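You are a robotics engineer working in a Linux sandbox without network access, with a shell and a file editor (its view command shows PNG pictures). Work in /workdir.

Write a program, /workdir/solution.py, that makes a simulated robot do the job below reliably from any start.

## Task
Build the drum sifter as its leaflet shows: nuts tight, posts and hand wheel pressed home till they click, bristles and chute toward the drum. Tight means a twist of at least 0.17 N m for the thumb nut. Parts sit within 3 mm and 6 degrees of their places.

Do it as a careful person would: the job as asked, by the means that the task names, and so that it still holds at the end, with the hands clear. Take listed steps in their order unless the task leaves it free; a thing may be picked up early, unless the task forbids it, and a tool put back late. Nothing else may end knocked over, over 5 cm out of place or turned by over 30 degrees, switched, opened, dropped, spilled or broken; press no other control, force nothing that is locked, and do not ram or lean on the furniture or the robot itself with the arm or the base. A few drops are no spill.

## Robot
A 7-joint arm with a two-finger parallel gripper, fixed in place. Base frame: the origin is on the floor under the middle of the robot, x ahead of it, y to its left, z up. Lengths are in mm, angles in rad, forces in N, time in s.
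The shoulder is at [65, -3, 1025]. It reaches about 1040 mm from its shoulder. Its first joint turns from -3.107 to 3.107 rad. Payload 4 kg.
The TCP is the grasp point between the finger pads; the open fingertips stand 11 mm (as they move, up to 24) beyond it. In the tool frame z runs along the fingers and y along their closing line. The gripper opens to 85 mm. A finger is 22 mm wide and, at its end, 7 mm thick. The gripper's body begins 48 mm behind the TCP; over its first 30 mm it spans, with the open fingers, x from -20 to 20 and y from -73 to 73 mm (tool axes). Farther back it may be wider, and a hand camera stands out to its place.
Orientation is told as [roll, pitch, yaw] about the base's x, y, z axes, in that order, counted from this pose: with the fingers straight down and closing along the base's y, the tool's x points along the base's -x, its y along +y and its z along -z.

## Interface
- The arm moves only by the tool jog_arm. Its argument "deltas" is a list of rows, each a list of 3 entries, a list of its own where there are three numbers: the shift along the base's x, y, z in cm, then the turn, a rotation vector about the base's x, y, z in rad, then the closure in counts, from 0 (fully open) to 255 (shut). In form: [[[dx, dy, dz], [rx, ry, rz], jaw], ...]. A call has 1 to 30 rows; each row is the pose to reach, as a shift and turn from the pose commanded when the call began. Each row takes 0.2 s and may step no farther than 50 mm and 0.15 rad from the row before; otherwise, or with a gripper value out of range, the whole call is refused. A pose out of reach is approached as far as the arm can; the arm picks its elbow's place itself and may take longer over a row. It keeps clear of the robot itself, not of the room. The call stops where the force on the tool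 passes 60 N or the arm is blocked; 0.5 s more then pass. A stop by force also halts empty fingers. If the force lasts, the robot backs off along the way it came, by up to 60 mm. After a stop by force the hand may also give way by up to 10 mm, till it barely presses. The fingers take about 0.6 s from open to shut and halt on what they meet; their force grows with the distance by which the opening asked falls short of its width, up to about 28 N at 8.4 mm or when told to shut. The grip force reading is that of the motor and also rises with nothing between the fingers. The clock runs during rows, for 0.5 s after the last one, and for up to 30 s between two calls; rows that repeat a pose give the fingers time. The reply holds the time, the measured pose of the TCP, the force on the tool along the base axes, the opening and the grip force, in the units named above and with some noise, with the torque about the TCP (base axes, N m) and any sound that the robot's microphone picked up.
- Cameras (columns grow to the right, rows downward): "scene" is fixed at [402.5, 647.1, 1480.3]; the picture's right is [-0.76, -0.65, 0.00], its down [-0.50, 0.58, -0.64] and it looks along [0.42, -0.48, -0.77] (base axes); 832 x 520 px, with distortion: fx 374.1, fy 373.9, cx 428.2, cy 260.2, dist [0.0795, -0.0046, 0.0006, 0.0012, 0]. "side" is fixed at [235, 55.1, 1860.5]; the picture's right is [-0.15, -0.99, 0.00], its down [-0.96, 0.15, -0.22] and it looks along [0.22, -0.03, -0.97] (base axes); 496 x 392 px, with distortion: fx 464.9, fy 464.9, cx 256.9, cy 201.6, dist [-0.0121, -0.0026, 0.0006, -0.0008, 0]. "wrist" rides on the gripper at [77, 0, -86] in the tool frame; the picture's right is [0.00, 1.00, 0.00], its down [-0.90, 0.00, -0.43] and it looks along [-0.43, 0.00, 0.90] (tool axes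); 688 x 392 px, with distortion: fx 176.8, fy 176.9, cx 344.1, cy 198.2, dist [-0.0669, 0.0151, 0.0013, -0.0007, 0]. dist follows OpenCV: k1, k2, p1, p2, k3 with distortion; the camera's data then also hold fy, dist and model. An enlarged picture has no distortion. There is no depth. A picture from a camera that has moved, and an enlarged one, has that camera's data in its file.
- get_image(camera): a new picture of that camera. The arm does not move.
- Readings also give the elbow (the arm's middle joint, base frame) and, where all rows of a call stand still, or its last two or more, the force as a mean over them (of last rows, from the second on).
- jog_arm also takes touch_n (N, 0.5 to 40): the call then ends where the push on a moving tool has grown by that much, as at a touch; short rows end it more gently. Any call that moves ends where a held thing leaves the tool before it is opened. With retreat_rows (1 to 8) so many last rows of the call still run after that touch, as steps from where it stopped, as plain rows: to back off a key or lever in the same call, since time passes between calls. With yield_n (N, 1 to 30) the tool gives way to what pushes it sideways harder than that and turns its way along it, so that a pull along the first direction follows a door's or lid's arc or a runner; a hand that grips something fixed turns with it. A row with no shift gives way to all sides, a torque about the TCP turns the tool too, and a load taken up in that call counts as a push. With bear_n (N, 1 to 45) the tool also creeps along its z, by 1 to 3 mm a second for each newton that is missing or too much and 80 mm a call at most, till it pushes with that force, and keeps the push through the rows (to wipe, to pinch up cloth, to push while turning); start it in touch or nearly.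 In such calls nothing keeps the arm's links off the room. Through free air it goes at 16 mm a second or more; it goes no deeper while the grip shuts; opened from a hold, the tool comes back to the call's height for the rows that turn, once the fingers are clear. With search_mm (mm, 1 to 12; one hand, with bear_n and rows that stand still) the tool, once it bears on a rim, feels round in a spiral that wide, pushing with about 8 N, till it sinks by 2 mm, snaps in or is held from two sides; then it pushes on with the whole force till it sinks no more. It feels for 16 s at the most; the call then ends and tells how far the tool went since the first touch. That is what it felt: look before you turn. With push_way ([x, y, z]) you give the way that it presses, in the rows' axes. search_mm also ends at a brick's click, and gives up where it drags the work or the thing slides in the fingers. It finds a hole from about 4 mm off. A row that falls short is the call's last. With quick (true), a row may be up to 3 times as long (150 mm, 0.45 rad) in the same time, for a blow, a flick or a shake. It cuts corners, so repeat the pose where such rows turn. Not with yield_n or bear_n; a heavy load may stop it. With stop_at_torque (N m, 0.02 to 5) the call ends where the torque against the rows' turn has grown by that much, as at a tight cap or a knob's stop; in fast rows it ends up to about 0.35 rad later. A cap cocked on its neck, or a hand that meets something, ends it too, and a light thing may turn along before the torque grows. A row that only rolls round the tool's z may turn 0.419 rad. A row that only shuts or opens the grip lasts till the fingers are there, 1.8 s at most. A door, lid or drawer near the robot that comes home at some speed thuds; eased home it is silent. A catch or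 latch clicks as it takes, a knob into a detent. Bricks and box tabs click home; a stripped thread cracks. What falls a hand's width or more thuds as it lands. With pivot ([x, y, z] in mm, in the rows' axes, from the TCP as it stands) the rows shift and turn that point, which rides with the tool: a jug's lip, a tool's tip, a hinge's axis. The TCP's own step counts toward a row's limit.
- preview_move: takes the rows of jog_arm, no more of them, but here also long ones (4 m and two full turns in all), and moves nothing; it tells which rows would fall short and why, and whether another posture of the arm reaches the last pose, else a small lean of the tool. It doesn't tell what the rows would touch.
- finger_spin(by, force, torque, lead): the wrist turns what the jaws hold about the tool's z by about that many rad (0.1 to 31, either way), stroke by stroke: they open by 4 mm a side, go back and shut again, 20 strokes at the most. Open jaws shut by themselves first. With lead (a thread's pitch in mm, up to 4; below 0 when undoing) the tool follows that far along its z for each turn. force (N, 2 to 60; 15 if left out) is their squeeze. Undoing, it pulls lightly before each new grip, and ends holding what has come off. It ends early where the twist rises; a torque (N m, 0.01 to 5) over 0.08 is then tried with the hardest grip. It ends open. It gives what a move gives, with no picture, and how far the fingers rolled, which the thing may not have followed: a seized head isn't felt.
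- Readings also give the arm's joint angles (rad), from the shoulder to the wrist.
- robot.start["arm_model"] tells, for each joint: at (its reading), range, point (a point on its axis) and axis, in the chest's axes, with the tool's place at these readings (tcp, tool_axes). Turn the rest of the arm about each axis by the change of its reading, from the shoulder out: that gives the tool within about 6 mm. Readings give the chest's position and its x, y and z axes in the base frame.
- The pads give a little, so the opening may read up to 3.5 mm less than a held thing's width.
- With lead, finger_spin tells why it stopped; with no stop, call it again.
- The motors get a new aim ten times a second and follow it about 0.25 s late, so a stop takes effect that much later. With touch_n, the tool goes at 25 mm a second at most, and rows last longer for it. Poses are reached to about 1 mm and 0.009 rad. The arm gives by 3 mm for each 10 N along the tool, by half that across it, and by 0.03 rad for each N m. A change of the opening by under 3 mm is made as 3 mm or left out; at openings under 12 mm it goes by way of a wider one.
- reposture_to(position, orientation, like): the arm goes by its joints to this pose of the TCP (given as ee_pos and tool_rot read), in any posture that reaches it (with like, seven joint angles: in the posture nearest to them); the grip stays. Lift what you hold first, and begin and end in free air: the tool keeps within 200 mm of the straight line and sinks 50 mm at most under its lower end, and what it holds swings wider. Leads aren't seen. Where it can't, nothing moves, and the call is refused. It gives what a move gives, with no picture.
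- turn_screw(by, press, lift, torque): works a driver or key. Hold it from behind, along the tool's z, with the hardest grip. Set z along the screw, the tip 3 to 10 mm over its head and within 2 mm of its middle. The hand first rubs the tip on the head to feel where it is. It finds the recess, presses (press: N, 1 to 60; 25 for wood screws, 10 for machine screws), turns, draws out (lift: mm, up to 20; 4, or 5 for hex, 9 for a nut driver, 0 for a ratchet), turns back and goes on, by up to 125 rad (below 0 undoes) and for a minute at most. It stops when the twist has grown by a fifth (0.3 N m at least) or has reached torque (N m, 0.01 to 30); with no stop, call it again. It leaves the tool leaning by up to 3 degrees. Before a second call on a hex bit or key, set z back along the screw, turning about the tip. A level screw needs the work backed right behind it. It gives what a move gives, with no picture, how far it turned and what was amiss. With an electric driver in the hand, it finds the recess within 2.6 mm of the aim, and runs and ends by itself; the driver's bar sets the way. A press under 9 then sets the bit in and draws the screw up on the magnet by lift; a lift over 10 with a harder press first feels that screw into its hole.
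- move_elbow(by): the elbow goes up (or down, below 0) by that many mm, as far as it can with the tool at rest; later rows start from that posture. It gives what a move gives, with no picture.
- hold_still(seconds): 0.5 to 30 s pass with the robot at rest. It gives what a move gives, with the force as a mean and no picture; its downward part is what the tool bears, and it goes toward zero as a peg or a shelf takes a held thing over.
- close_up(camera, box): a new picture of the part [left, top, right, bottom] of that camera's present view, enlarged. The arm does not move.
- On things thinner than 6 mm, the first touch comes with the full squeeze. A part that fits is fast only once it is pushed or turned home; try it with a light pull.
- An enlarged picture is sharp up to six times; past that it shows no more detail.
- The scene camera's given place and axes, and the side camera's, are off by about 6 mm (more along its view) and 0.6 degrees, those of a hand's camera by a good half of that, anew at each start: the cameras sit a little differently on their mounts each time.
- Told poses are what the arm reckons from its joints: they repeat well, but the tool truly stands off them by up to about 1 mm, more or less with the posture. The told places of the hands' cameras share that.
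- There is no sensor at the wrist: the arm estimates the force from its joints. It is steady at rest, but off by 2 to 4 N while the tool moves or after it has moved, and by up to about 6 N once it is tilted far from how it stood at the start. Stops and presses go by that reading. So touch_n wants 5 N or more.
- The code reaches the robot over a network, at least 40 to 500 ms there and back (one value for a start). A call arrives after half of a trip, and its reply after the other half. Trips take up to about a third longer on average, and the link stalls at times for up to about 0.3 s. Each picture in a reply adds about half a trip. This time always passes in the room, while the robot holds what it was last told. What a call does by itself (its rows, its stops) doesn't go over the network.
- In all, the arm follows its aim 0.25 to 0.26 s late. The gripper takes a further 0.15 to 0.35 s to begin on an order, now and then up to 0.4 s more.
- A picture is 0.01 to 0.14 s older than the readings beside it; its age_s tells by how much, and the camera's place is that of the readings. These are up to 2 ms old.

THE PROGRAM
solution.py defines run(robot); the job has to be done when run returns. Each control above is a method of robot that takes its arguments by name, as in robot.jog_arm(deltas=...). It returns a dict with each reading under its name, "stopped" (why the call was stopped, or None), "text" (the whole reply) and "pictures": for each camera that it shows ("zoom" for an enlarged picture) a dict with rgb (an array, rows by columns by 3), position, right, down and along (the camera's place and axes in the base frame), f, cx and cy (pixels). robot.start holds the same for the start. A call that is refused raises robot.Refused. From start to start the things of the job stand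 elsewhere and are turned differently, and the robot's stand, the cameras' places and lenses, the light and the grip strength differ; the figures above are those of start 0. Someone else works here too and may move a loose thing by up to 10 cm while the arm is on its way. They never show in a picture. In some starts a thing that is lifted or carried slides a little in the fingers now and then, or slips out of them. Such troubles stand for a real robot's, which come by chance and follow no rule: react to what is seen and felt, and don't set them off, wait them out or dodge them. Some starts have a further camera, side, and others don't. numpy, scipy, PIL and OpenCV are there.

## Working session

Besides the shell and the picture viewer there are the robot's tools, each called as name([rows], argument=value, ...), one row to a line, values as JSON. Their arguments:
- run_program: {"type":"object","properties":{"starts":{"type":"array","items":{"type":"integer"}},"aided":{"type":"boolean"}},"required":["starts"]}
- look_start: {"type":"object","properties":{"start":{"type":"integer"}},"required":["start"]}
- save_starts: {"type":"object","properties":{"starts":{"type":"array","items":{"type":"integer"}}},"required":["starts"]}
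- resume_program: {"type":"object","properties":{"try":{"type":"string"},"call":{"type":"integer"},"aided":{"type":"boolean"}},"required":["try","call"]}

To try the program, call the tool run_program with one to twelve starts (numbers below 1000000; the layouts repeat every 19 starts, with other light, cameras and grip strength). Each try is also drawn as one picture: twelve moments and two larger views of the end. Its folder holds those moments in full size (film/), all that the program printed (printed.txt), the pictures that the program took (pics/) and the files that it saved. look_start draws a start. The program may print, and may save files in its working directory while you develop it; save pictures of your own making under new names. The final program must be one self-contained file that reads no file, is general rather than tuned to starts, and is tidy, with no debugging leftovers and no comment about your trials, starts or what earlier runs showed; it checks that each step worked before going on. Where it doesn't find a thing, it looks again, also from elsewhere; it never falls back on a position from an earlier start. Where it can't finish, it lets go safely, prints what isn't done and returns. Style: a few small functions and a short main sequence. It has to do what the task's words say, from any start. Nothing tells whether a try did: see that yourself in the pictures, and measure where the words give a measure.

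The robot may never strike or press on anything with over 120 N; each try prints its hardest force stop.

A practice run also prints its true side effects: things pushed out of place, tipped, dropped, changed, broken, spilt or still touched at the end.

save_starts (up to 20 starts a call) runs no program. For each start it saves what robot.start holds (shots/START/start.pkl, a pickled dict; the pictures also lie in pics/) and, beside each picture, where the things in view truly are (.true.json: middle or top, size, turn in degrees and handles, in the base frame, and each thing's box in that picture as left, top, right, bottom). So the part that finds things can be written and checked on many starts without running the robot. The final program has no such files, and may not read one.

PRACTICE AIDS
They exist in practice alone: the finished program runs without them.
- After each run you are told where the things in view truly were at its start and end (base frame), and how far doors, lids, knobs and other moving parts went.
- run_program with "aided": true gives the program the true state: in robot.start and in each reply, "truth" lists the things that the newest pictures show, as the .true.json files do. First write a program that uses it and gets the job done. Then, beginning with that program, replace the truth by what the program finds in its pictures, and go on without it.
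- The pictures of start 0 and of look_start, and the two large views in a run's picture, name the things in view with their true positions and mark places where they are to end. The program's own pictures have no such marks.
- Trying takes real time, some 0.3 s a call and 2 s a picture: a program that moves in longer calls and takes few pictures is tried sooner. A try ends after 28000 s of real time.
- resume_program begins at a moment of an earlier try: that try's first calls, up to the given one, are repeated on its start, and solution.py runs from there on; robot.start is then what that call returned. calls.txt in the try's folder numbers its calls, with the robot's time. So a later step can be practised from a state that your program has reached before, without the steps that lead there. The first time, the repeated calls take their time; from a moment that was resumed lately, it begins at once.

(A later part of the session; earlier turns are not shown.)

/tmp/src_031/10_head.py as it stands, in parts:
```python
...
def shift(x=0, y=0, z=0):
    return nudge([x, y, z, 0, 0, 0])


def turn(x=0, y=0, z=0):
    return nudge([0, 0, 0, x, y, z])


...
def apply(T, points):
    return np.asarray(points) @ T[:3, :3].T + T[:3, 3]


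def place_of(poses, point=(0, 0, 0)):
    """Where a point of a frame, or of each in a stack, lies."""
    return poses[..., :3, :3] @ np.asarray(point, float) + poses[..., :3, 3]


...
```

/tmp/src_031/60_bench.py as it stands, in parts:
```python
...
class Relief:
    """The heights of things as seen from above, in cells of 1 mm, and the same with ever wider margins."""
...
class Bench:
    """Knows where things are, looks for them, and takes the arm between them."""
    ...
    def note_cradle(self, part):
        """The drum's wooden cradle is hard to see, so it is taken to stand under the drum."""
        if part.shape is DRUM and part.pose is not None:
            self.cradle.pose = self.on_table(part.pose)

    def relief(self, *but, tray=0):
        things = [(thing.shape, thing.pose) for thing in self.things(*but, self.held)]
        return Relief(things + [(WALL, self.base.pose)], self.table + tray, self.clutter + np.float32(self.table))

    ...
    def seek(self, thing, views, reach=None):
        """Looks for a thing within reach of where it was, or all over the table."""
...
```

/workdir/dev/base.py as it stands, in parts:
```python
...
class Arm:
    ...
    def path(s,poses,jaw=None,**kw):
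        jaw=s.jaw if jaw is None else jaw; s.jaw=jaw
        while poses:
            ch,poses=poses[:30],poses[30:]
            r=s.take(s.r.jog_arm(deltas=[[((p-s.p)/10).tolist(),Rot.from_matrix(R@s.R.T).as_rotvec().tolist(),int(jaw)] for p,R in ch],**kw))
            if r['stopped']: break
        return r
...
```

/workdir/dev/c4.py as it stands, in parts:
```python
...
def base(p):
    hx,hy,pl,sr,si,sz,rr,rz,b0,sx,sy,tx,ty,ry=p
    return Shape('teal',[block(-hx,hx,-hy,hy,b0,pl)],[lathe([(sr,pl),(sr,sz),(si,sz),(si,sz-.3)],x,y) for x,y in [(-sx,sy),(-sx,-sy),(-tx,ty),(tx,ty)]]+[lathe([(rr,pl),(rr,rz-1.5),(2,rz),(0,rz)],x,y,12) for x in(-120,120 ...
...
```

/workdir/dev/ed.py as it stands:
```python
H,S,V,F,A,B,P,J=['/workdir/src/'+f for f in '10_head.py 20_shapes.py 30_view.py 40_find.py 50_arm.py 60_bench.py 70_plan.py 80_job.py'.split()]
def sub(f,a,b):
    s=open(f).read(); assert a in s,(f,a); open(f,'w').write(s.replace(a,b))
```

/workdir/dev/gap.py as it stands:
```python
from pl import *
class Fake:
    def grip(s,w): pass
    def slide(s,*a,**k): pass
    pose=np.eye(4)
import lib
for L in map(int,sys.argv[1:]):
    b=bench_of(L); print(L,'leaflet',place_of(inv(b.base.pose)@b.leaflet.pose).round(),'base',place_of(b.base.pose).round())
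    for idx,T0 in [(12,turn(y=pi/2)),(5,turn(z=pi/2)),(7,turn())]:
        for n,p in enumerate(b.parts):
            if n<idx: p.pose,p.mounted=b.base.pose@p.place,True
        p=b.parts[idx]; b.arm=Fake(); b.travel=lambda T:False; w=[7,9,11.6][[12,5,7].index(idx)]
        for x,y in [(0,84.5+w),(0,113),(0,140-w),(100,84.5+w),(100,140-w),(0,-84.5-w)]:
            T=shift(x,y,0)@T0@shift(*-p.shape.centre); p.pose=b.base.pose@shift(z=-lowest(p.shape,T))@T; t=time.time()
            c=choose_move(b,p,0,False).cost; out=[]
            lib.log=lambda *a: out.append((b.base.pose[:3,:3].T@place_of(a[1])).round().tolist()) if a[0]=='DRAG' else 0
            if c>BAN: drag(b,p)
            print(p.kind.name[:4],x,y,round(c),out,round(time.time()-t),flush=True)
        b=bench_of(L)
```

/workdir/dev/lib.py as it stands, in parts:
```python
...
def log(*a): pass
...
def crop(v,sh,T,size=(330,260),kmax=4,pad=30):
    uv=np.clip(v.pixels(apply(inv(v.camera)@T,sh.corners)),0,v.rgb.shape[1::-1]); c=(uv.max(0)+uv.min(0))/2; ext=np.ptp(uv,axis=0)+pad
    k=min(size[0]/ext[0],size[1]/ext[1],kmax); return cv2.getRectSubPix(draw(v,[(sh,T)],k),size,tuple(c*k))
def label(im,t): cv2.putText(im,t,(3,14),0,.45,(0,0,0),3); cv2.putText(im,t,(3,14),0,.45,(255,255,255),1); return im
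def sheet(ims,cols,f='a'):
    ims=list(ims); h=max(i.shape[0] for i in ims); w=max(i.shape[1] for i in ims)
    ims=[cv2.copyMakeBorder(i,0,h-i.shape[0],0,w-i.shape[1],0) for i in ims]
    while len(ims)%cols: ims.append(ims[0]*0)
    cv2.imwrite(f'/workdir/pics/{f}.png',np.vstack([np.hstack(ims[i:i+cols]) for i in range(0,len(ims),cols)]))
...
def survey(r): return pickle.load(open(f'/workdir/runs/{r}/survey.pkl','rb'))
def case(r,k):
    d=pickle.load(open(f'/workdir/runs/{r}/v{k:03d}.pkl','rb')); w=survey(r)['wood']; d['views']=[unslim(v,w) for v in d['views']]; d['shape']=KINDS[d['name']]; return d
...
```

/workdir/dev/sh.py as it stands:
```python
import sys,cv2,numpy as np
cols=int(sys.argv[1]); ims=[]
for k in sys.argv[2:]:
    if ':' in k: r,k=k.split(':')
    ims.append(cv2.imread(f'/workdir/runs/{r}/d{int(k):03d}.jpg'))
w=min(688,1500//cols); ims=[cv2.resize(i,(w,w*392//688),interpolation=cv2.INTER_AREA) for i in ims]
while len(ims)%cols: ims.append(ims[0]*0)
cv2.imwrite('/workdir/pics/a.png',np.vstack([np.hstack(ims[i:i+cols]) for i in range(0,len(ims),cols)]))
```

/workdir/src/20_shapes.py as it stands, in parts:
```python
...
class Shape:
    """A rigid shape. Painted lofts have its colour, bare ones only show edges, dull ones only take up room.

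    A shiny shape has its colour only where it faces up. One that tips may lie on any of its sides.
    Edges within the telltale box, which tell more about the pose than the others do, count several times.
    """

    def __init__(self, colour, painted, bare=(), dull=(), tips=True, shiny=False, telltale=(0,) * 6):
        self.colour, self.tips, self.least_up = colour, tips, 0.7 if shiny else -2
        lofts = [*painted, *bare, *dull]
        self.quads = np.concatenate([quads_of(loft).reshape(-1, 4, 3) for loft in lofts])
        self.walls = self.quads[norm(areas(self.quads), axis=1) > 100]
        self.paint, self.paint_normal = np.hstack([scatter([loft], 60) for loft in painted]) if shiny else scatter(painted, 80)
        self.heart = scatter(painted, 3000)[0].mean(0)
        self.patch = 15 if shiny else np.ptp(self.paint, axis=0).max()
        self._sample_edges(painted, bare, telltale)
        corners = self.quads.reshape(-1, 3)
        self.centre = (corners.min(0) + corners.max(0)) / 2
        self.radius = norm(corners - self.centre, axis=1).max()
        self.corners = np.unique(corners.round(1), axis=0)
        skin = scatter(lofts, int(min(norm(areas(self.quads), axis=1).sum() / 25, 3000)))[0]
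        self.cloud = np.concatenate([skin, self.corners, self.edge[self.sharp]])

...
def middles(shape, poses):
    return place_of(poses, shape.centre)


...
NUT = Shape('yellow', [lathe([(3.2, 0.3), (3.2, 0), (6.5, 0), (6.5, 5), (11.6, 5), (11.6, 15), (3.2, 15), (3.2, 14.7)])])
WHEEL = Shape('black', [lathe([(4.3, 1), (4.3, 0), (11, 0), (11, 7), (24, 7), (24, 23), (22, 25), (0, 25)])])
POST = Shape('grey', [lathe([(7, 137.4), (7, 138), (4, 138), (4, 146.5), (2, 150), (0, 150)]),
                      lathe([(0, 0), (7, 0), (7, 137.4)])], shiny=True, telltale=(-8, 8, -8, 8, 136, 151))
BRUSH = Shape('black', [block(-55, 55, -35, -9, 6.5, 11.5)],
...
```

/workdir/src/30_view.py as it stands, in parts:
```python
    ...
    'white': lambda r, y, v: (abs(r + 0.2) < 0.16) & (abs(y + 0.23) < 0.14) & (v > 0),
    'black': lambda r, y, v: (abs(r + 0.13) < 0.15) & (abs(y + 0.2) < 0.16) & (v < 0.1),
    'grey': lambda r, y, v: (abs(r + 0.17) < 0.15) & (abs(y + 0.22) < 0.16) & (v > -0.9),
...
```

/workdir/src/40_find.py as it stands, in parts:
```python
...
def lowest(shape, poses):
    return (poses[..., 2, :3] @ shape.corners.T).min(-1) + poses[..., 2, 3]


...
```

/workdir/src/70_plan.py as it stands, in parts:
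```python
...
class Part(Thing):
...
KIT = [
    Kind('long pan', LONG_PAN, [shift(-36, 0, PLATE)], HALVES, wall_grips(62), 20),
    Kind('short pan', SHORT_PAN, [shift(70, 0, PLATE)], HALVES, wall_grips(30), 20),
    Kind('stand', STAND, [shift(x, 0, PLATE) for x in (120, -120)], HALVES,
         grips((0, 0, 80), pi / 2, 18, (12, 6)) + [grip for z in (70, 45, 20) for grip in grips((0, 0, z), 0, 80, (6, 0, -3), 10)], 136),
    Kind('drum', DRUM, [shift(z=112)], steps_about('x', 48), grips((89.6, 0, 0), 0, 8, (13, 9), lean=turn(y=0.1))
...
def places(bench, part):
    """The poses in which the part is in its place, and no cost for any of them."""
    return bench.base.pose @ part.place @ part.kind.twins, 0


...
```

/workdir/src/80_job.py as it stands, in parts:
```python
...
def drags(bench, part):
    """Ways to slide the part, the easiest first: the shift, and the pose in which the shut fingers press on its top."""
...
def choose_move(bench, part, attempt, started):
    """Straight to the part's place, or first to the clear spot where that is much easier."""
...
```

```bash
cd /workdir/dev && cat > wt.py <<'EOF'
from lib import *
import lib
cases=[('032_start121',174,260),('032_start126',151,None),('032_start131',120,None)]
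for r in ['032_start121','032_start126','032_start131','032_start137','032_start127']:
    for reach,k in re.findall(r'found wheel ([\d.]+) \[.*pics \[(\d+)',open(f'/workdir/runs/{r}/log.txt').read())[1:6]:
        if (r,int(k)) not in [c[:2] for c in cases]: cases.append((r,int(k),float(reach)))
exec(sys.argv[1])
ims=[]
for r,k,reach in cases[:20]:
    d=case(r,k); S=survey(r); b=Bench(None); b.base.pose,b.leaflet.pose,b.table=S['base'],S['leaflet'],S['base'][2,3]
    kk=[x for x in KIT if x.name==d['name']][0]; p=Part(kk,kk.places[0]); p.pose=d['was']
    T,s=b.seek(p,d['views'],reach or p.shape.radius+40)
    if T is None: print(r,k,None); continue
    print(r,k,reach,'old %.2f'%max(f[1] for f in d['found']),'new %.2f'%s,(middles(p.shape,T)).round(),'low %.1f'%(lowest(p.shape,T)-b.table),'up %.2f'%T[2,2],flush=True)
    ims.append(label(crop(d['views'][0],p.shape,T,(300,214),3,60),'%d %.2f'%(k,s)))
sheet(ims,5)
EOF
(python3 wt.py "pass" > /tmp/w0.txt; ) & python3 wt.py "WHEEL.patch=80; COLOURS['black']=lambda r,y,v:(abs(r+.13)<.15)&(abs(y+.2)<.16)&(v<-.1)|(v<-1.3)&(abs(r)<.2)&(abs(y+.1)<.25)" > /tmp/w1.txt; wait; paste -d'\n' /tmp/w0.txt /tmp/w1.txt
```

```text
032_start121 174 260 old 0.36 new 0.26 [ 732. -325.  764.] low -0.0 up -0.70
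032_start121 174 260 old 0.36 new 0.70 [ 687. -179.  752.] low -0.5 up -1.00
032_start126 151 None old 0.48 new 0.43 [ 469. -112.  763.] low -0.6 up 0.44
032_start126 151 None old 0.48 new 0.68 [ 452. -196.  762.] low 10.1 up 1.00
032_start131 120 None old 0.30 new 0.28 [ 680. -341.  755.] low 2.5 up 1.00
032_start131 120 None old 0.30 new 0.58 [ 680. -343.  758.] low -0.2 up -0.95
032_start121 172 66.2 old 0.17 new 0.23 [ 686. -201.  772.] low 8.2 up -0.00
032_start121 172 66.2 old 0.17 new 0.22 [ 698. -194.  762.] low 0.7 up 0.63
032_start121 177 66.2 old 0.23 new 0.47 [ 687. -180.  752.] low 0.1 up -1.00
032_start121 177 66.2 old 0.23 new 0.69 [ 687. -180.  752.] low 0.1 up -1.00
032_start121 179 66.2 old 0.16 new 0.50 [ 687. -180.  752.] low 0.2 up -1.00
032_start121 179 66.2 old 0.16 new 0.71 [ 687. -180.  752.] low 0.2 up -1.00
032_start121 181 66.2 old 0.16 new 0.20 [ 456. -418.  764.] low 0.4 up 0.29
032_start121 181 66.2 old 0.16 new 0.29 [ 444. -449.  793.] low 29.3 up 0.15
032_start126 153 66.2 old 0.59 new 0.47 [ 453. -197.  762.] low 9.9 up 1.00
032_start126 153 66.2 old 0.59 new 0.78 [ 453. -197.  762.] low 9.9 up 1.00
032_start126 157 66.2 old 0.55 new 0.52 [352. 223. 752.] low -0.2 up 1.00
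032_start126 157 66.2 old 0.55 new 0.75 [352. 223. 752.] low -0.2 up 1.00
032_start126 160 66.2 old 0.06 new 0.07 [ 411. -161.  783.] low 19.7 up -0.00
032_start126 160 66.2 old 0.06 new 0.09 [ 319. -184.  763.] low -0.0 up -0.00
032_start126 162 260.0 old 0.46 new 0.68 [ 280. -194.  751.] low -0.6 up -1.00
032_start126 162 260.0 old 0.46 new 0.70 [ 280. -194.  751.] low -0.7 up -1.00
032_start131 115 66.2 old 0.27 new 0.25 [ 683. -336.  754.] low -0.0 up 0.96
032_start131 115 66.2 old 0.27 new 0.50 [ 680. -344.  758.] low 0.4 up -0.96
032_start131 117 260.0 old 0.48 new 0.61 [ 681. -341.  758.] low -0.0 up -0.95
032_start131 117 260.0 old 0.48 new 0.61 [ 681. -341.  758.] low -0.0 up -0.95
032_start131 122 66.2 old 0.24 new 0.41 [ 681. -343.  758.] low -0.3 up -0.96
032_start131 122 66.2 old 0.24 new 0.47 [ 681. -343.  757.] low -0.4 up -0.96
032_start131 124 66.2 old 0.18 new 0.40 [ 682. -343.  758.] low 0.1 up -0.96
032_start131 124 66.2 old 0.18 new 0.33 [ 681. -344.  762.] low 10.2 up 1.00
032_start137 156 66.2 old 0.68 new 0.65 [ 821. -162.  753.] low 0.6 up 1.00
032_start137 156 66.2 old 0.68 new 0.78 [ 821. -162.  753.] low 0.6 up 1.00
032_start137 159 66.2 old 0.48 new 0.46 [ 476. -110.  753.] low -0.3 up 1.00
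032_start137 159 66.2 old 0.48 new 0.65 [ 476. -110.  753.] low -0.3 up 1.00
```

```bash
cd /workdir && python3 - <<'EOF'
import sys; sys.path.insert(0,'/workdir/dev')
from ed import *
sub(S,"""    A shiny shape has its colour only where it faces up. One that tips may lie on any of its sides.
""","""    A shiny shape has its colour only where it faces up. One that tips may lie on any of its sides.
    Patch is the width of the largest patch of colour that it may make, by default its own.
""")
sub(S,"tips=True, shiny=False, telltale=(0,) * 6):","tips=True, shiny=False, patch=None, telltale=(0,) * 6):")
sub(S,"self.patch = 15 if shiny else np.ptp(self.paint, axis=0).max()","self.patch = patch or np.ptp(self.paint, axis=0).max()")
sub(S,"shiny=True, telltale","shiny=True, patch=15, telltale")
sub(S,"(22, 25), (0, 25)])])","(22, 25), (0, 25)])], patch=80)")
sub(V,"(abs(r + 0.13) < 0.15) & (abs(y + 0.2) < 0.16) & (v < 0.1),","(abs(r + 0.13) < 0.15) & (abs(y + 0.2) < 0.16 + 0.2 * (v < -1.3)) & (v < -0.1),")
EOF
cd dev; cat pl.py; (python3 wt.py pass > /tmp/w1.txt &  python3 gap.py 7 12 > /tmp/g.txt; wait); cat /tmp/w1.txt /tmp/g.txt; python3 sh.py 3 032_start121:194 195 032_start126:218 219 032_start154:127 032_start131:175
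```

```text
from lib import *
def log_plan(part,cost,grip,pose,goal,skew):
    global LAST
    a,b=pose@grip.tool,goal@grip.tool
    LAST=(goal,np.degrees(np.arccos(-np.clip([a[2,2],b[2,2]],-1,1))).round().astype(int).tolist()+[grip.width,'s'*bool(skew),'up%.2f'%(goal@part.kind.twins)[:,2,2].max()])
import lib; lib.log_plan=log_plan
def bench_of(s):
    f=sorted(f for f in glob.glob('/workdir/runs/*/survey.pkl') if int(f.split('start')[1].split('/')[0])%19==s)[-1]; S=pickle.load(open(f,'rb'))
    b=Bench(None); b.base.pose,b.leaflet.pose,b.clutter=S['base'],S['leaflet'],S['clutter'].astype('f4')
    dz=740-S['base'][2,3]; b.base.pose=shift(z=dz)@b.base.pose; b.table=740
    b.parts=[Part(k,p) for k in KIT for p in k.places]
    for p,(_,T) in zip(b.parts,S['parts']):
        T=shift(z=dz)@T; t=min([t for t in truth_of(s) if NAMES[t['name']] is p.shape],key=lambda t:norm(middles(p.shape,T)-t['centre']))
        tilt=np.degrees(np.arccos((T@p.kind.twins)[:,2,2].max().clip(-1,1)))
        if p.shape is not DRUM and abs(tilt-t['tilt'])>10: T=shift(*t['centre'])@turn(z=t['yaw']*D)@turn(x=t['tilt']*D)@shift(*-p.shape.centre)
        low=lowest(p.shape,T)
        if low<753: T=shift(z=(740 if low<745 else 749)-low)@T
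        p.pose=T; b.note_cradle(p)
    b.spot=b.parts[0].middle; return b
if __name__=='__main__':
  for s in map(int,sys.argv[1:]):
    b=bench_of(s); line='%d:'%s; t=time.time()
    for p in b.parts:
        txt=''
        for k in range(4):
            m=choose_move(b,p,k,False)
            if m.aim is places and m.cost<BAN:
                if m.cost>20 or k: txt+=' %.0f%s'%(m.cost,LAST[1] if max(LAST[1][:2])>20 or LAST[1][3] else '')
                break
            txt+=' P%.0f%s'%(m.cost,LAST[1] if max(LAST[1][:2])>20 or LAST[1][3] else '')
            if m.cost<BAN:
                T=LAST[0]
                if .9<T[2,2]<.99: T=about(shift(*middles(p.shape,T)),swing(T[:3,2],UP))@T; T=shift(z=740-lowest(p.shape,T))@T
                p.pose=T
        else: txt+=' FAIL'
        if txt: line+=' | '+p.kind.name+txt
        p.pose,p.mounted=b.base.pose@p.place,True
    print(line.replace(', ',',').replace("'",'').replace(',,up1.00',''),'t',round(time.time()-t),flush=True)
032_start121 174 260 old 0.36 new 0.70 [ 687. -179.  752.] low -0.5 up -1.00
032_start126 151 None old 0.48 new 0.68 [ 452. -196.  762.] low 10.2 up 1.00
032_start131 120 None old 0.30 new 0.58 [ 680. -343.  758.] low -0.2 up -0.95
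032_start121 172 66.2 old 0.17 new 0.26 [ 698. -190.  763.] low -0.8 up 0.00
032_start121 177 66.2 old 0.23 new 0.68 [ 687. -180.  752.] low 0.1 up -1.00
032_start121 179 66.2 old 0.16 new 0.71 [ 687. -180.  752.] low 0.2 up -1.00
032_start121 181 66.2 old 0.16 new 0.28 [ 444. -451.  798.] low 33.7 up 0.18
032_start126 153 66.2 old 0.59 new 0.72 [ 453. -197.  762.] low 9.9 up 1.00
032_start126 157 66.2 old 0.55 new 0.75 [352. 223. 752.] low -0.2 up 1.00
032_start126 160 66.2 old 0.06 new 0.05 [ 317. -172.  785.] low 21.8 up 0.00
032_start126 162 260.0 old 0.46 new 0.69 [ 280. -194.  751.] low -0.7 up -1.00
032_start131 115 66.2 old 0.27 new 0.50 [ 680. -343.  758.] low 0.2 up -0.95
032_start131 117 260.0 old 0.48 new 0.61 [ 681. -341.  758.] low -0.0 up -0.95
032_start131 122 66.2 old 0.24 new 0.45 [ 682. -343.  757.] low -0.6 up -0.95
032_start131 124 66.2 old 0.18 new 0.32 [ 680. -345.  758.] low 6.3 up 1.00
032_start137 156 66.2 old 0.68 new 0.78 [ 821. -162.  753.] low 0.6 up 1.00
032_start137 159 66.2 old 0.48 new 0.64 [ 476. -110.  753.] low -0.3 up 1.00
7 leaflet [ -0. 153.   4.] base [525.  94. 740.]
post 0 91.5 1017 [] 16
post 0 113 452 [] 4
post 0 133 716 [] 3
post 100 91.5 1017 [[14.0, 24.0, 0.0]] 22
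post 100 133 714 [] 3
post 0 -91.5 1018 [[-7.0, -12.0, -0.0]] 11
keep 0 93.5 1019 [] 19
keep 0 113 1019 [[7.0, 12.0, 0.0]] 17
keep 0 131 1019 [[-12.0, -7.0, -0.0]] 19
keep 100 93.5 1019 [[43.0, 25.0, 0.0]] 13
keep 100 131 1019 [] 6
keep 0 -93.5 1030 [[0.0, -14.0, 0.0]] 7
nut 0 96.1 1003 [[7.0, 12.0, 0.0]] 5
nut 0 113 30 [] 0
nut 0 128.4 115 [] 1
nut 100 96.1 1003 [[7.0, 12.0, 0.0]] 3
nut 100 128.4 96 [] 1
nut 0 -96.1 1012 [[-12.0, -7.0, -0.0]] 4
12 leaflet [ 18. 139.   4.] base [526. 144. 740.]
post 0 91.5 1017 [] 14
post 0 113 1017 [[50.0, -0.0, 0.0]] 38
post 0 133 1017 [] 4
post 100 91.5 1017 [[-14.0, 24.0, -0.0]] 22
post 100 133 1017 [[-7.0, -12.0, 0.0]] 6
post 0 -91.5 1018 [[-12.0, -7.0, -0.0]] 8
keep 0 93.5 1020 [] 16
keep 0 113 1020 [[75.0, -0.0, 0.0]] 50
keep 0 131 1020 [] 17
keep 100 93.5 1020 [[14.0, 24.0, -0.0]] 28
keep 100 131 1020 [[-7.0, -12.0, 0.0]] 11
keep 0 -93.5 1026 [[-7.0, -12.0, 0.0]] 14
nut 0 96.1 1003 [[-7.0, 12.0, -0.0]] 5
nut 0 113 1003 [[28.0, -0.0, 0.0]] 12
nut 0 128.4 1003 [] 9
nut 100 96.1 1003 [[0.0, 14.0, -0.0]] 3
nut 100 128.4 165 [] 1
nut 0 -96.1 32 [] 1
```

View /workdir/pics/a.png

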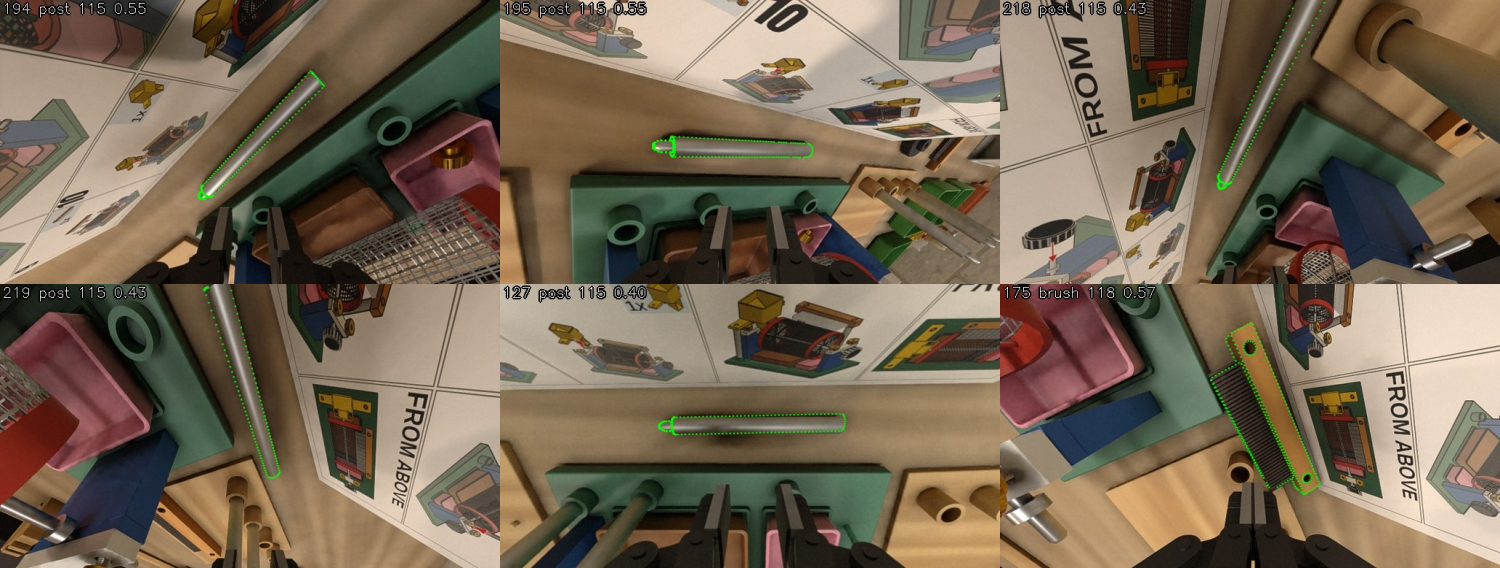

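```bash
cd /workdir && for r in 032_start121 032_start126 032_start154 032_start131; do echo == $r; grep -n -B2 -E 'DROP (post|brush)' runs/$r/log.txt | grep -E 'path|DROP' | cut -c1-220; done; cat dr.sh
```

```text
== 032_start121
969- 1835 path 18 h [74, 98, 98, 70, 50, 50, 50, 62, 62] xy [[249, 84], [61, 125], [-120, 60]]
970: 1835 DROP post 11/22 at [37.3, 124.1] h 50
1140- 2028 path 25 h [57, 57, 50, 50, 50, 50, 50, 50, 50, 50, 50, 62, 68] xy [[350, 83], [154, -116], [-120, -60]]
1141: 2028 DROP post 6/29 at [302.8, -34.9] h 50
== 032_start126
1073- 2123 path 19 h [57, 91, 97, 97, 63, 62, 62, 64, 87, 87] xy [[297, 64], [100, 90], [-120, 60]]
1074: 2123 DROP post 6/23 at [199.3, 102.0] h 97.3
1243- 2325 path 25 h [50, 50, 55, 55, 50, 50, 50, 50, 50, 50, 50, 62, 67] xy [[347, 64], [161, -116], [-120, -60]]
1244: 2325 DROP post 2/29 at [363.4, 52.7] h 50
1454- 2800 path 18 h [50, 50, 50, 50, 50, 50, 50, 50, 70] xy [[197, 66], [266, 67], [60, 68]]
1455: 2800 DROP post 9/22 at [289.8, 60.0] h 50
== 032_start154
509-  894 path 7 h [50, 50, 76, 76] xy [[196, 56], [129, 79], [60, 68]]
510:  894 DROP post 6/11 at [81.6, 67.3] h 76
579- 1039 path 28 h [56, 98, 109, 100, 50, 55, 63, 68, 77, 89, 61, 50, 50, 50] xy [[26, 114], [209, -66], [-89, -195]]
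580: 1039 DROP post 2/32 at [45.6, 110.4] h 70
== 032_start131
717- 1525 path 24 h [62, 62, 57, 57, 50, 50, 50, 50, 50, 50, 50, 68] xy [[251, 84], [122, -126], [-120, -60]]
718: 1525 DROP post 11/28 at [173.3, -126.1] h 50
872- 1822 path 18 h [50, 50, 62, 62, 76, 105, 161, 189, 196] xy [[272, -41], [180, 120], [0, 55]]
873: 1822 DROP brush 10/22 at [180.0, 119.6] h 81.2
#!/bin/bash
for r in "$@"; do echo "== $r"; awk '/==== PART/{if(l&&(d||n>2||g))print l, "t",$1-t0; l=$4; t0=$1; d=n=g=0} /DROP/{sub(/^ *[0-9]+ DROP [a-z ]*/,""); l=l" | "$0; d=1} /LOST/&&!d{l=l" LOST"; d=1} /DRAG/{l=l" DRAG"} /GAVE UP/{l=l" GAVEUP"; g=1} / plan /{n++; l=l" p"int($3)} END{print l}' /workdir/runs/$r/log.txt | cut -c1-170; done
```

```bash
cd /workdir/dev && cat > gc.py <<'EOF'
from pl import *
import lib
class Fake:
    def grip(s,w): pass
    def slide(s,*a,**k): pass
    pose=np.eye(4)
def bench_at(r,k,idx):
    S=survey(r); b=Bench(None); b.base.pose,b.leaflet.pose,b.clutter=S['base'],S['leaflet'],S['clutter'].astype('f4'); b.table=S['base'][2,3]
    b.parts=[Part(k_,p) for k_ in KIT for p in k_.places]
    for p,(_,T) in zip(b.parts,S['parts']): p.pose=T; b.note_cradle(p)
    b.spot=b.parts[0].middle
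    for p in b.parts[:idx]: p.pose,p.mounted=b.base.pose@p.place,True
    p=b.parts[idx]; p.pose=max(case(r,k)['found'],key=lambda f:f[1])[0]
    b.arm=Fake(); b.travel=lambda T:False
    return b,p
CASES=[('032_start121',194,12),('032_start126',218,12),('032_start154',127,15),('032_start131',175,16)]
if __name__=='__main__':
  ims=[]
  for c in CASES:
    b,p=bench_at(*c); Bi=inv(b.base.pose)
    print(c,'leaflet',place_of(Bi@b.leaflet.pose).round(),'ends',apply(Bi@p.pose,[[0,0,0],[0,0,150]]).round().tolist(),'low',lowest(p.shape,p.pose)-b.table)
    t=time.time(); print(' plan',choose_move(b,p,0,False).cost,time.time()-t)
    t=time.time(); D_=drags(b,p); print(' drags',len(D_),[(b.base.pose[:3,:3].T@place_of(s)).round()[:2].astype(int).tolist() for s,_ in D_],time.time()-t)
    R=b.relief(); im=np.dstack([(R.heights-b.table).clip(0,255)*1.2,(R.clutter-b.table).clip(0,255),(R.heights-b.table).clip(0,25)*8]).clip(0,255).astype('u1')
    M=b.base.pose@shift(-370,250)@turn(x=pi); A=np.c_[M[:2,:2],M[:2,3]-Relief.CORNER]
    ims.append(cv2.warpAffine(im,A,(740,400),flags=cv2.WARP_INVERSE_MAP))
  sheet(ims,2)
EOF
mv gc.py gcase.py; python3 gcase.py
```

```text
('032_start121', 194, 12) leaflet [ -0. 153.   4.] ends [[44.0, 122.0, 7.0], [-106.0, 111.0, 7.0]] low 0.24561224455169395
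 plan 417.8681371764969 3.6196088790893555
 drags 30 [[12, 7], [14, 0], [0, 14], [-7, 12], [-12, -7], [-12, 7], [7, 12], [-14, 0], [12, -7], [7, -12], [-7, -12], [0, -14], [-28, 0], [-24, -14], [24, 14], [-24, 14], [28, 0], [24, -14], [-50, 0], [50, 0], [-75, 0], [75, 0], [-100, 0], [100, 0], [-130, 0], [130, 0], [-160, 0], [160, 0], [-200, 0], [200, 0]] 1.2585864067077637
('032_start126', 218, 12) leaflet [ 18. 139.   5.] ends [[199.0, 107.0, 7.0], [49.0, 116.0, 7.0]] low -0.19996348844438216
 plan 472.9364021030738 3.143721580505371
 drags 27 [[14, 0], [-14, 0], [-12, 7], [12, -7], [12, 7], [-12, -7], [-7, 12], [7, 12], [0, 14], [-7, -12], [7, -12], [0, -14], [-24, 14], [-28, 0], [28, 0], [24, 14], [24, -14], [-24, -14], [-50, 0], [50, 0], [-75, 0], [75, 0], [-100, 0], [100, 0], [-130, 0], [-160, 0], [-200, 0]] 1.1869144439697266
('032_start154', 127, 15) leaflet [  6. 154.   2.] ends [[102.0, 125.0, 7.0], [-48.0, 122.0, 7.0]] low 0.2405268152233475
 plan 284.0005082155354 3.38581919670105
 drags 35 [[-12, -7], [-7, -12], [-14, 0], [-12, 7], [-7, 12], [14, 0], [12, 7], [12, -7], [7, 12], [0, 14], [0, -14], [7, -12], [24, -14], [-24, -14], [-28, 0], [-24, 14], [28, 0], [-14, -24], [24, 14], [14, -24], [0, -28], [43, -25], [-50, 0], [50, 0], [-43, -25], [-75, 0], [75, 0], [-100, 0], [100, 0], [-130, 0], [130, 0], [-160, 0], [160, 0], [200, 0], [-200, 0]] 1.36533522605896
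('032_start131', 175, 16) leaflet [ 48. 140.   4.] ends [[174.0, 122.0, 2.0], [170.0, 170.0, 144.0]] low -0.8981361188856454
 plan 1020.4019548873805 0.8169045448303223
 drags 22 [[-14, 0], [7, -12], [12, -7], [-7, -12], [0, -14], [-12, -7], [14, 0], [-28, 0], [28, 0], [14, -24], [24, -14], [-24, -14], [-14, -24], [-50, 0], [50, 0], [-75, 0], [75, 0], [-100, 0], [100, 0], [130, 0], [160, 0], [200, 0]] 0.9854583740234375
```

View /workdir/pics/a.png

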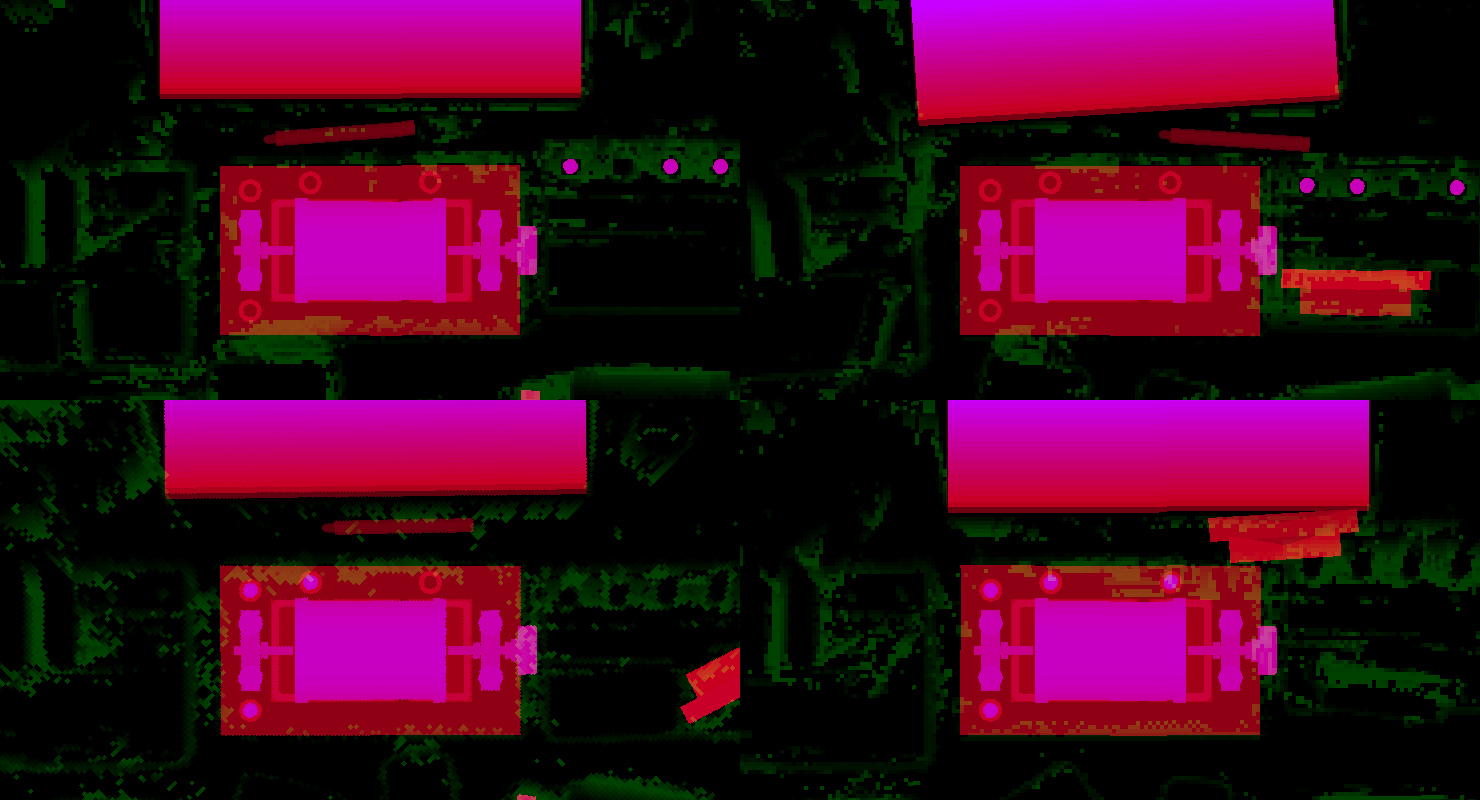

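```bash
cd /workdir && sed -n '970,1110p' runs/032_start121/log.txt | grep -v -E ' \. (circle|travel|straighten|sweep|confirm|locate)' | cut -c1-210 | head -50; echo; sed -n '1074,1220p' runs/032_start126/log.txt | grep -v -E ' \. (circle|travel|straighten|sweep|confirm|locate)' | cut -c1-210 | head -40
```

```text
 1835 DROP post 11/22 at [37.3, 124.1] h 50
 1841   . cut/grip [649.9, 55.7, 903.7] F [-0.6, -0.1, -1.0] w 0 q [0.1, -0.1, 1.2, -0.6] 
 1841 LOST post <649.1 56.3 739.6 | 0.001 0.003 -0.592>
 1842   . release/grip [649.9, 55.6, 903.7] F [-0.6, -0.2, -0.8] w 20.7 q [0.1, -0.1, 1.2, -0.6] 
 1844   . handle/release [649.5, 55.5, 953.0] F [-0.2, -0.3, -1.0] w 20.7 q [0.1, -0.1, 1.3, -0.6] 
 1846   . _dropping/travel [600.9, 103.8, 939.6] F [-1.5, -0.5, -0.1] w 20.7 q [0.1, -0.2, 1.5, -0.8] 
 1851   . _dropping/travel [647.7, 190.2, 859.2] F [0.8, 0.1, 1.1] w 20.7 q [0.5, 0.0, 1.5, -2.0] 
 1851 found post 115 [0.35, 0.03] <635.8 199.1 754.3 | 1.268 -1.170 1.268> moved [-7.4, 68.3, -60.3] pics [186, 187]
 1856   . _dropping/travel [640.9, 242.7, 830.8] F [-0.2, 0.8, 0.6] w 20.7 q [0.2, 0.1, 1.4, -2.0] 
 1859   . _dropping/travel [641.9, 121.5, 853.0] F [-2.2, 0.5, -1.9] w 20.7 q [-0.1, -0.2, 1.2, -1.2] 
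 1859 found post 115 [0.33, 0.3] <646.7 53.7 744.6 | -1.265 1.172 1.265> moved [-0.9, 4.1, -9.7] pics [188, 189]
 1859 offset post 105 -86 1.57
 1859 plan 1.02e+03 skew 0 w 14 gc 2 lean [79.5, 15.0] q [[-1.1, 1.9, -0.1, 0.5], [-0.3, 0.8, 0.9, 1.6]]
 1859 plan 1.91e+03 skew 1 w 14 gc 34 lean [21.1, 90.0] q [[0.2, 1.4, -1.7, 0.8], [0.7, 1.8, -1.4, 1.3]]
 1859 plan 2e+03 skew 2 w 14 gc 34 lean [21.1, 90.0] q [[0.2, 1.4, 1.5, 0.8], [0.7, 1.8, 1.8, 1.3]]
 1859 plan 2.08e+03 skew 0 w 14 gc 0 lean [64.3, 27.3] q [[-1.0, 1.5, -0.1, 1.0], [0.9, 0.6, -2.2, 2.3]]
 1859 plan 2.08e+03 skew 0 w 14 gc 0 lean [64.3, 27.3] q [[-1.0, 1.5, -0.2, 0.9], [0.9, 0.6, -2.2, 2.3]]
 1859 plan 1.39e+03 skew 0 w 14 gc 55 lean [45.0, 42.3] q [[-0.6, 1.6, 2.3, 0.6], [-0.7, 1.2, -0.6, 1.9]]
 1859 plan 1.28e+03 skew 0 w 14 gc 55 lean [30.0, 57.3] q [[-0.5, 1.3, 2.2, 0.9], [-0.7, 1.4, -0.4, 1.8]]
 1859 plan 1.27e+03 skew 0 w 14 gc 55 lean [30.0, 60.0] q [[-0.5, 1.4, -0.9, 0.8], [-0.6, 1.6, 2.7, 1.6]]
 1859 plan 1.59e+03 skew 2 w 14 gc 12 lean [15.0, 90.0] q [[-0.1, 0.5, -1.3, 1.6], [-1.1, 1.5, 1.7, 1.8]]
 1859 plan 2.08e+03 skew 0 w 14 gc 0 lean [64.3, 27.3] q [[-1.0, 1.5, -0.1, 1.0], [-0.9, 0.6, 2.3, 2.2]]
 1859 plan 1.48e+03 skew 0 w 14 gc 55 lean [0.0, 90.0] q [[0.0, 1.0, 1.8, 1.2], [0.9, 1.8, 1.8, 1.3]]
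 1859 plan 2.08e+03 skew 0 w 14 gc 0 lean [64.3, 27.3] q [[-1.0, 1.5, -0.1, 1.0], [0.9, 0.6, -2.2, 2.3]]
 1859 plan 2.08e+03 skew 0 w 14 gc 0 lean [64.3, 27.3] q [[-1.0, 1.5, -0.1, 1.0], [0.9, 0.6, -2.2, 2.3]]
 1859 plan 1.49e+03 skew 0 w 14 gc 55 lean [0.0, 90.0] q [[0.0, 1.0, 1.8, 1.1], [-0.7, 1.7, 1.5, 1.5]]
 1859 plan 2.08e+03 skew 0 w 14 gc 0 lean [64.3, 27.3] q [[-1.0, 1.5, -0.1, 1.0], [0.9, 0.6, -2.2, 2.3]]
 1859 plan 1.59e+03 skew 2 w 14 gc 12 lean [15.0, 90.0] q [[-0.1, 0.5, -1.4, 1.6], [-0.9, 1.6, -1.6, 1.6]]
 1859 plan 1.15e+03 skew 0 w 14 gc 55 lean [30.0, 57.3] q [[-0.5, 1.4, 2.2, 0.8], [-0.9, 1.2, -0.4, 2.0]]
 1859 plan 2.08e+03 skew 0 w 14 gc 0 lean [64.3, 27.3] q [[-1.0, 1.5, -0.2, 0.9], [-0.9, 0.6, 2.3, 2.2]]
 1859 plan 2.08e+03 skew 0 w 14 gc 0 lean [64.3, 27.3] q [[-1.0, 1.4, -0.1, 1.1], [0.9, 0.6, -2.2, 2.3]]
 1859 plan 1.6e+03 skew 2 w 14 gc 12 lean [15.0, 90.0] q [[-0.1, 0.5, -1.3, 1.5], [-1.1, 1.5, 1.7, 1.8]]
 1859 plan 1.52e+03 skew 0 w 14 gc 59 lean [15.0, 90.0] q [[0.3, 1.0, -1.9, 1.3], [0.9, 1.8, 1.9, 1.2]]
 1859 plan 1.1e+03 skew 0 w 14 gc 12 lean [30.0, 57.3] q [[-0.5, 1.4, 2.2, 0.9], [1.0, 1.1, 0.2, 2.1]]
 1859 plan 1.35e+03 skew 0 w 14 gc 59 lean [0.0, 90.0] q [[0.0, 0.9, -1.7, 1.3], [0.9, 1.8, 1.9, 1.3]]
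 1859 plan 1.1e+03 skew 0 w 14 gc 12 lean [30.0, 57.3] q [[-0.5, 1.4, 2.2, 0.8], [1.0, 1.1, 0.2, 2.1]]
 1859 plan 1.09e+03 skew 0 w 14 gc 12 lean [30.0, 57.3] q [[-0.4, 1.5, 2.2, 0.7], [1.0, 1.1, 0.2, 2.1]]
 1859 plan 1.31e+03 skew 0 w 14 gc 34 lean [0.0, 90.0] q [[0.0, 0.9, 1.5, 1.3], [-1.0, 1.6, 1.5, 1.5]]
 1859 plan 1.09e+03 skew 0 w 14 gc 12 lean [30.0, 57.3] q [[-0.4, 1.6, 2.2, 0.5], [1.0, 1.1, 0.2, 2.1]]
 1859 plan 1.3e+03 skew 0 w 14 gc 14 lean [0.0, 90.0] q [[0.0, 0.9, 1.5, 1.3], [0.8, 1.7, 1.7, 1.5]]
 1859 plan 1.11e+03 skew 0 w 14 gc 14 lean [30.0, 57.3] q [[-0.4, 1.6, 2.2, 0.4], [1.0, 1.1, 0.2, 2.1]]
 1859 plan 1.26e+03 skew 0 w 14 gc 34 lean [30.0, 57.3] q [[-0.6, 1.0, 2.1, 1.3], [1.0, 1.1, 0.1, 2.1]]
 1859 plan 1.15e+03 skew 0 w 14 gc 12 lean [33.2, 57.3] q [[-0.6, 1.4, 2.5, 0.7], [1.0, 1.1, 0.2, 2.1]]
 1859 plan 1.3e+03 skew 0 w 14 gc 10 lean [15.0, 90.0] q [[-0.3, 0.9, -1.4, 1.4], [-0.8, 1.8, 1.4, 1.4]]
 1892   . _dropping/travel [643.6, 121.6, 844.5] F [-1.4, 0.1, -0.4] w 20.7 q [-0.2, -0.1, 1.4, -0.9] 
 1897   . _dropping/travel [626.7, 169.3, 833.0] F [0.7, 0.4, 1.4] w 20.7 q [-0.1, 0.6, 1.6, -0.3] 
 1897 found post 115 [0.45, 0.54] <647.0 50.4 746.9 | -1.265 1.173 1.265> moved [-0.1, -0.2, 0.3] pics [190, 191]
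 1897 offset post 105 -85.7 1.57
 1897 plan 1.02e+03 skew 0 w 14 gc 2 lean [79.5, 15.0] q [[-1.1, 1.9, -0.1, 0.5], [-0.1, 0.6, 0.2, 1.6]]
 1897 plan 1.55e+03 skew 2 w 14 gc 12 lean [46.9, 45.1] q [[-0.8, 1.3, -0.5, 1.1], [-0.7, 1.2, 2.6, 1.9]]

 2123 DROP post 6/23 at [199.3, 102.0] h 97.3
 2127   . cut/grip [626.6, -54.8, 950.7] F [0.5, -1.4, -0.8] w 0 q [0.2, -0.1, 1.3, -1.1] 
 2127 LOST post <626.4 -55.8 739.3 | -0.005 0.001 -1.247>
 2129   . release/grip [626.6, -54.8, 950.7] F [0.4, -1.4, -0.8] w 20.8 q [0.2, -0.1, 1.3, -1.1] 
 2131   . handle/release [626.7, -54.4, 1000.9] F [1.3, -1.5, -0.6] w 20.8 q [0.2, -0.1, 1.4, -1.1] 
 2133   . _dropping/travel [601.0, 5.7, 938.3] F [0.4, -1.6, -0.1] w 20.8 q [0.0, -0.2, 1.4, -1.0] 
 2139   . _dropping/travel [570.1, -8.2, 935.1] F [0.3, -2.8, -0.2] w 20.8 q [-0.0, 0.5, 1.7, -0.1] 
 2139 found post 115 [0.33, 0.04] <635.7 -54.8 744.4 | 0.043 2.202 2.202> moved [11.9, 75.6, -69.9] pics [210, 211]
 2144   . _dropping/travel [626.3, -12.6, 881.7] F [-0.5, -0.6, -0.3] w 20.8 q [-0.2, 0.6, 1.5, 0.8] 
 2152   . _dropping/travel [625.4, 50.4, 882.7] F [1.7, -0.9, -0.3] w 20.8 q [0.0, -0.4, 1.5, -0.9] 
 2152 found post 115 [0.4, 0.44] <632.2 -55.0 746.3 | 0.071 2.188 2.188> moved [-1.7, 0.6, -0.0] pics [212, 213]
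 2152 offset post 250 -86 1.57
 2152 plan 1.02e+03 skew 0 w 14 gc 0 lean [75.5, 15.0] q [[-1.0, 1.9, 2.6, 0.5], [0.1, 1.6, 0.4, 0.8]]
 2152 plan 1.6e+03 skew 2 w 14 gc 14 lean [15.0, 0.0] q [[0.0, 1.4, 1.6, 0.9], [-0.0, 0.4, 2.2, 2.1]]
 2152 plan 1.52e+03 skew 0 w 14 gc 4 lean [0.0, 0.0] q [[0.0, 0.9, 1.7, 1.3], [0.0, 0.3, 0.2, 2.2]]
 2152 plan 1.57e+03 skew 0 w 14 gc 34 lean [15.0, 15.0] q [[-0.3, 1.0, 1.9, 1.3], [-0.4, 0.6, 2.5, 2.0]]
 2152 plan 2.09e+03 skew 0 w 14 gc 0 lean [46.9, 42.3] q [[-0.6, 1.7, 2.0, 0.6], [1.0, 0.9, 0.5, 2.2]]
 2152 plan 1.96e+03 skew 1 w 14 gc 14 lean [15.0, 0.0] q [[-0.0, 0.4, 1.7, 1.7], [-0.0, 0.4, 2.2, 2.1]]
 2152 plan 2.09e+03 skew 0 w 14 gc 0 lean [46.9, 42.3] q [[-0.6, 1.8, 1.9, 0.4], [1.0, 0.9, 0.5, 2.2]]
 2152 plan 1.59e+03 skew 2 w 14 gc 14 lean [15.0, 0.0] q [[0.0, 1.4, 1.6, 0.9], [0.0, 0.4, 2.2, 2.1]]
 2152 plan 2.09e+03 skew 0 w 14 gc 0 lean [33.2, 57.3] q [[-0.4, 1.5, 2.0, 0.8], [1.1, 1.1, 0.2, 2.2]]
 2152 plan 2.09e+03 skew 0 w 14 gc 0 lean [46.9, 42.3] q [[-0.6, 1.7, 2.0, 0.6], [1.0, 0.9, 0.5, 2.2]]
 2152 plan 1.47e+03 skew 0 w 14 gc 34 lean [0.0, 0.0] q [[0.0, 0.9, 1.6, 1.3], [0.0, 0.4, 1.9, 2.2]]
 2152 plan 1.66e+03 skew 0 w 14 gc 59 lean [15.0, 15.0] q [[-0.3, 1.0, 1.9, 1.3], [0.4, 0.6, -2.6, 2.1]]
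 2152 plan 2.09e+03 skew 0 w 14 gc 0 lean [33.2, 57.3] q [[-0.4, 1.5, 2.0, 0.8], [1.1, 1.1, 0.2, 2.2]]
 2152 plan 2.09e+03 skew 0 w 14 gc 0 lean [33.2, 57.3] q [[-0.4, 1.5, 2.0, 0.8], [1.1, 1.1, 0.2, 2.2]]
 2152 plan 1.24e+03 skew 0 w 14 gc 34 lean [30.0, 57.3] q [[-0.6, 1.1, 2.2, 1.3], [1.5, 1.0, -0.2, 2.3]]
 2152 plan 2.09e+03 skew 0 w 14 gc 0 lean [33.2, 57.3] q [[-0.4, 1.5, 2.0, 0.9], [1.1, 1.1, 0.2, 2.2]]
 2152 plan 2.09e+03 skew 0 w 14 gc 0 lean [46.9, 42.3] q [[-0.6, 1.7, 2.0, 0.5], [1.0, 0.9, 0.5, 2.2]]
 2152 plan 1.75e+03 skew 2 w 14 gc 14 lean [15.0, 0.0] q [[0.0, 1.4, 1.7, 0.9], [-0.0, 0.4, 2.2, 2.1]]
 2152 plan 2.09e+03 skew 0 w 14 gc 0 lean [33.2, 57.3] q [[-0.4, 1.7, 1.9, 0.5], [1.1, 1.1, 0.2, 2.2]]
 2152 plan 2.09e+03 skew 0 w 14 gc 0 lean [33.2, 57.3] q [[-0.4, 1.6, 2.0, 0.7], [1.1, 1.1, 0.2, 2.2]]
 2152 plan 1.25e+03 skew 0 w 14 gc 14 lean [30.0, 57.3] q [[-0.6, 1.1, 2.2, 1.3], [1.1, 1.1, 0.1, 2.1]]
 2152 plan 2.09e+03 skew 0 w 14 gc 0 lean [33.2, 57.3] q [[-0.4, 1.7, 2.0, 0.5], [1.1, 1.1, 0.2, 2.2]]
 2152 plan 1.2e+03 skew 0 w 14 gc 12 lean [30.0, 57.3] q [[-0.6, 1.1, 2.2, 1.2], [1.1, 1.1, 0.2, 2.1]]
 2152 plan 2.09e+03 skew 0 w 14 gc 0 lean [33.2, 57.3] q [[-0.4, 1.8, 2.0, 0.4], [1.1, 1.1, 0.2, 2.2]]
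 2152 plan 2.09e+03 skew 0 w 14 gc 0 lean [64.3, 27.3] q [[-0.9, 1.7, -0.2, 0.7], [-1.0, 0.6, 2.2, 2.3]]
 2152 plan 1.4e+03 skew 0 w 14 gc 55 lean [15.0, 15.0] q [[-0.3, 1.0, 1.9, 1.3], [-0.7, 0.4, 2.2, 2.2]]
 2152 plan 2.09e+03 skew 0 w 14 gc 0 lean [64.3, 27.3] q [[-0.9, 1.7, -0.3, 0.5], [1.0, 0.5, -2.2, 2.3]]
 2152 plan 1.87e+03 skew 1 w 14 gc 55 lean [33.2, 57.3] q [[-0.9, 0.8, 2.6, 1.6], [1.0, 1.1, 0.3, 2.1]]
```

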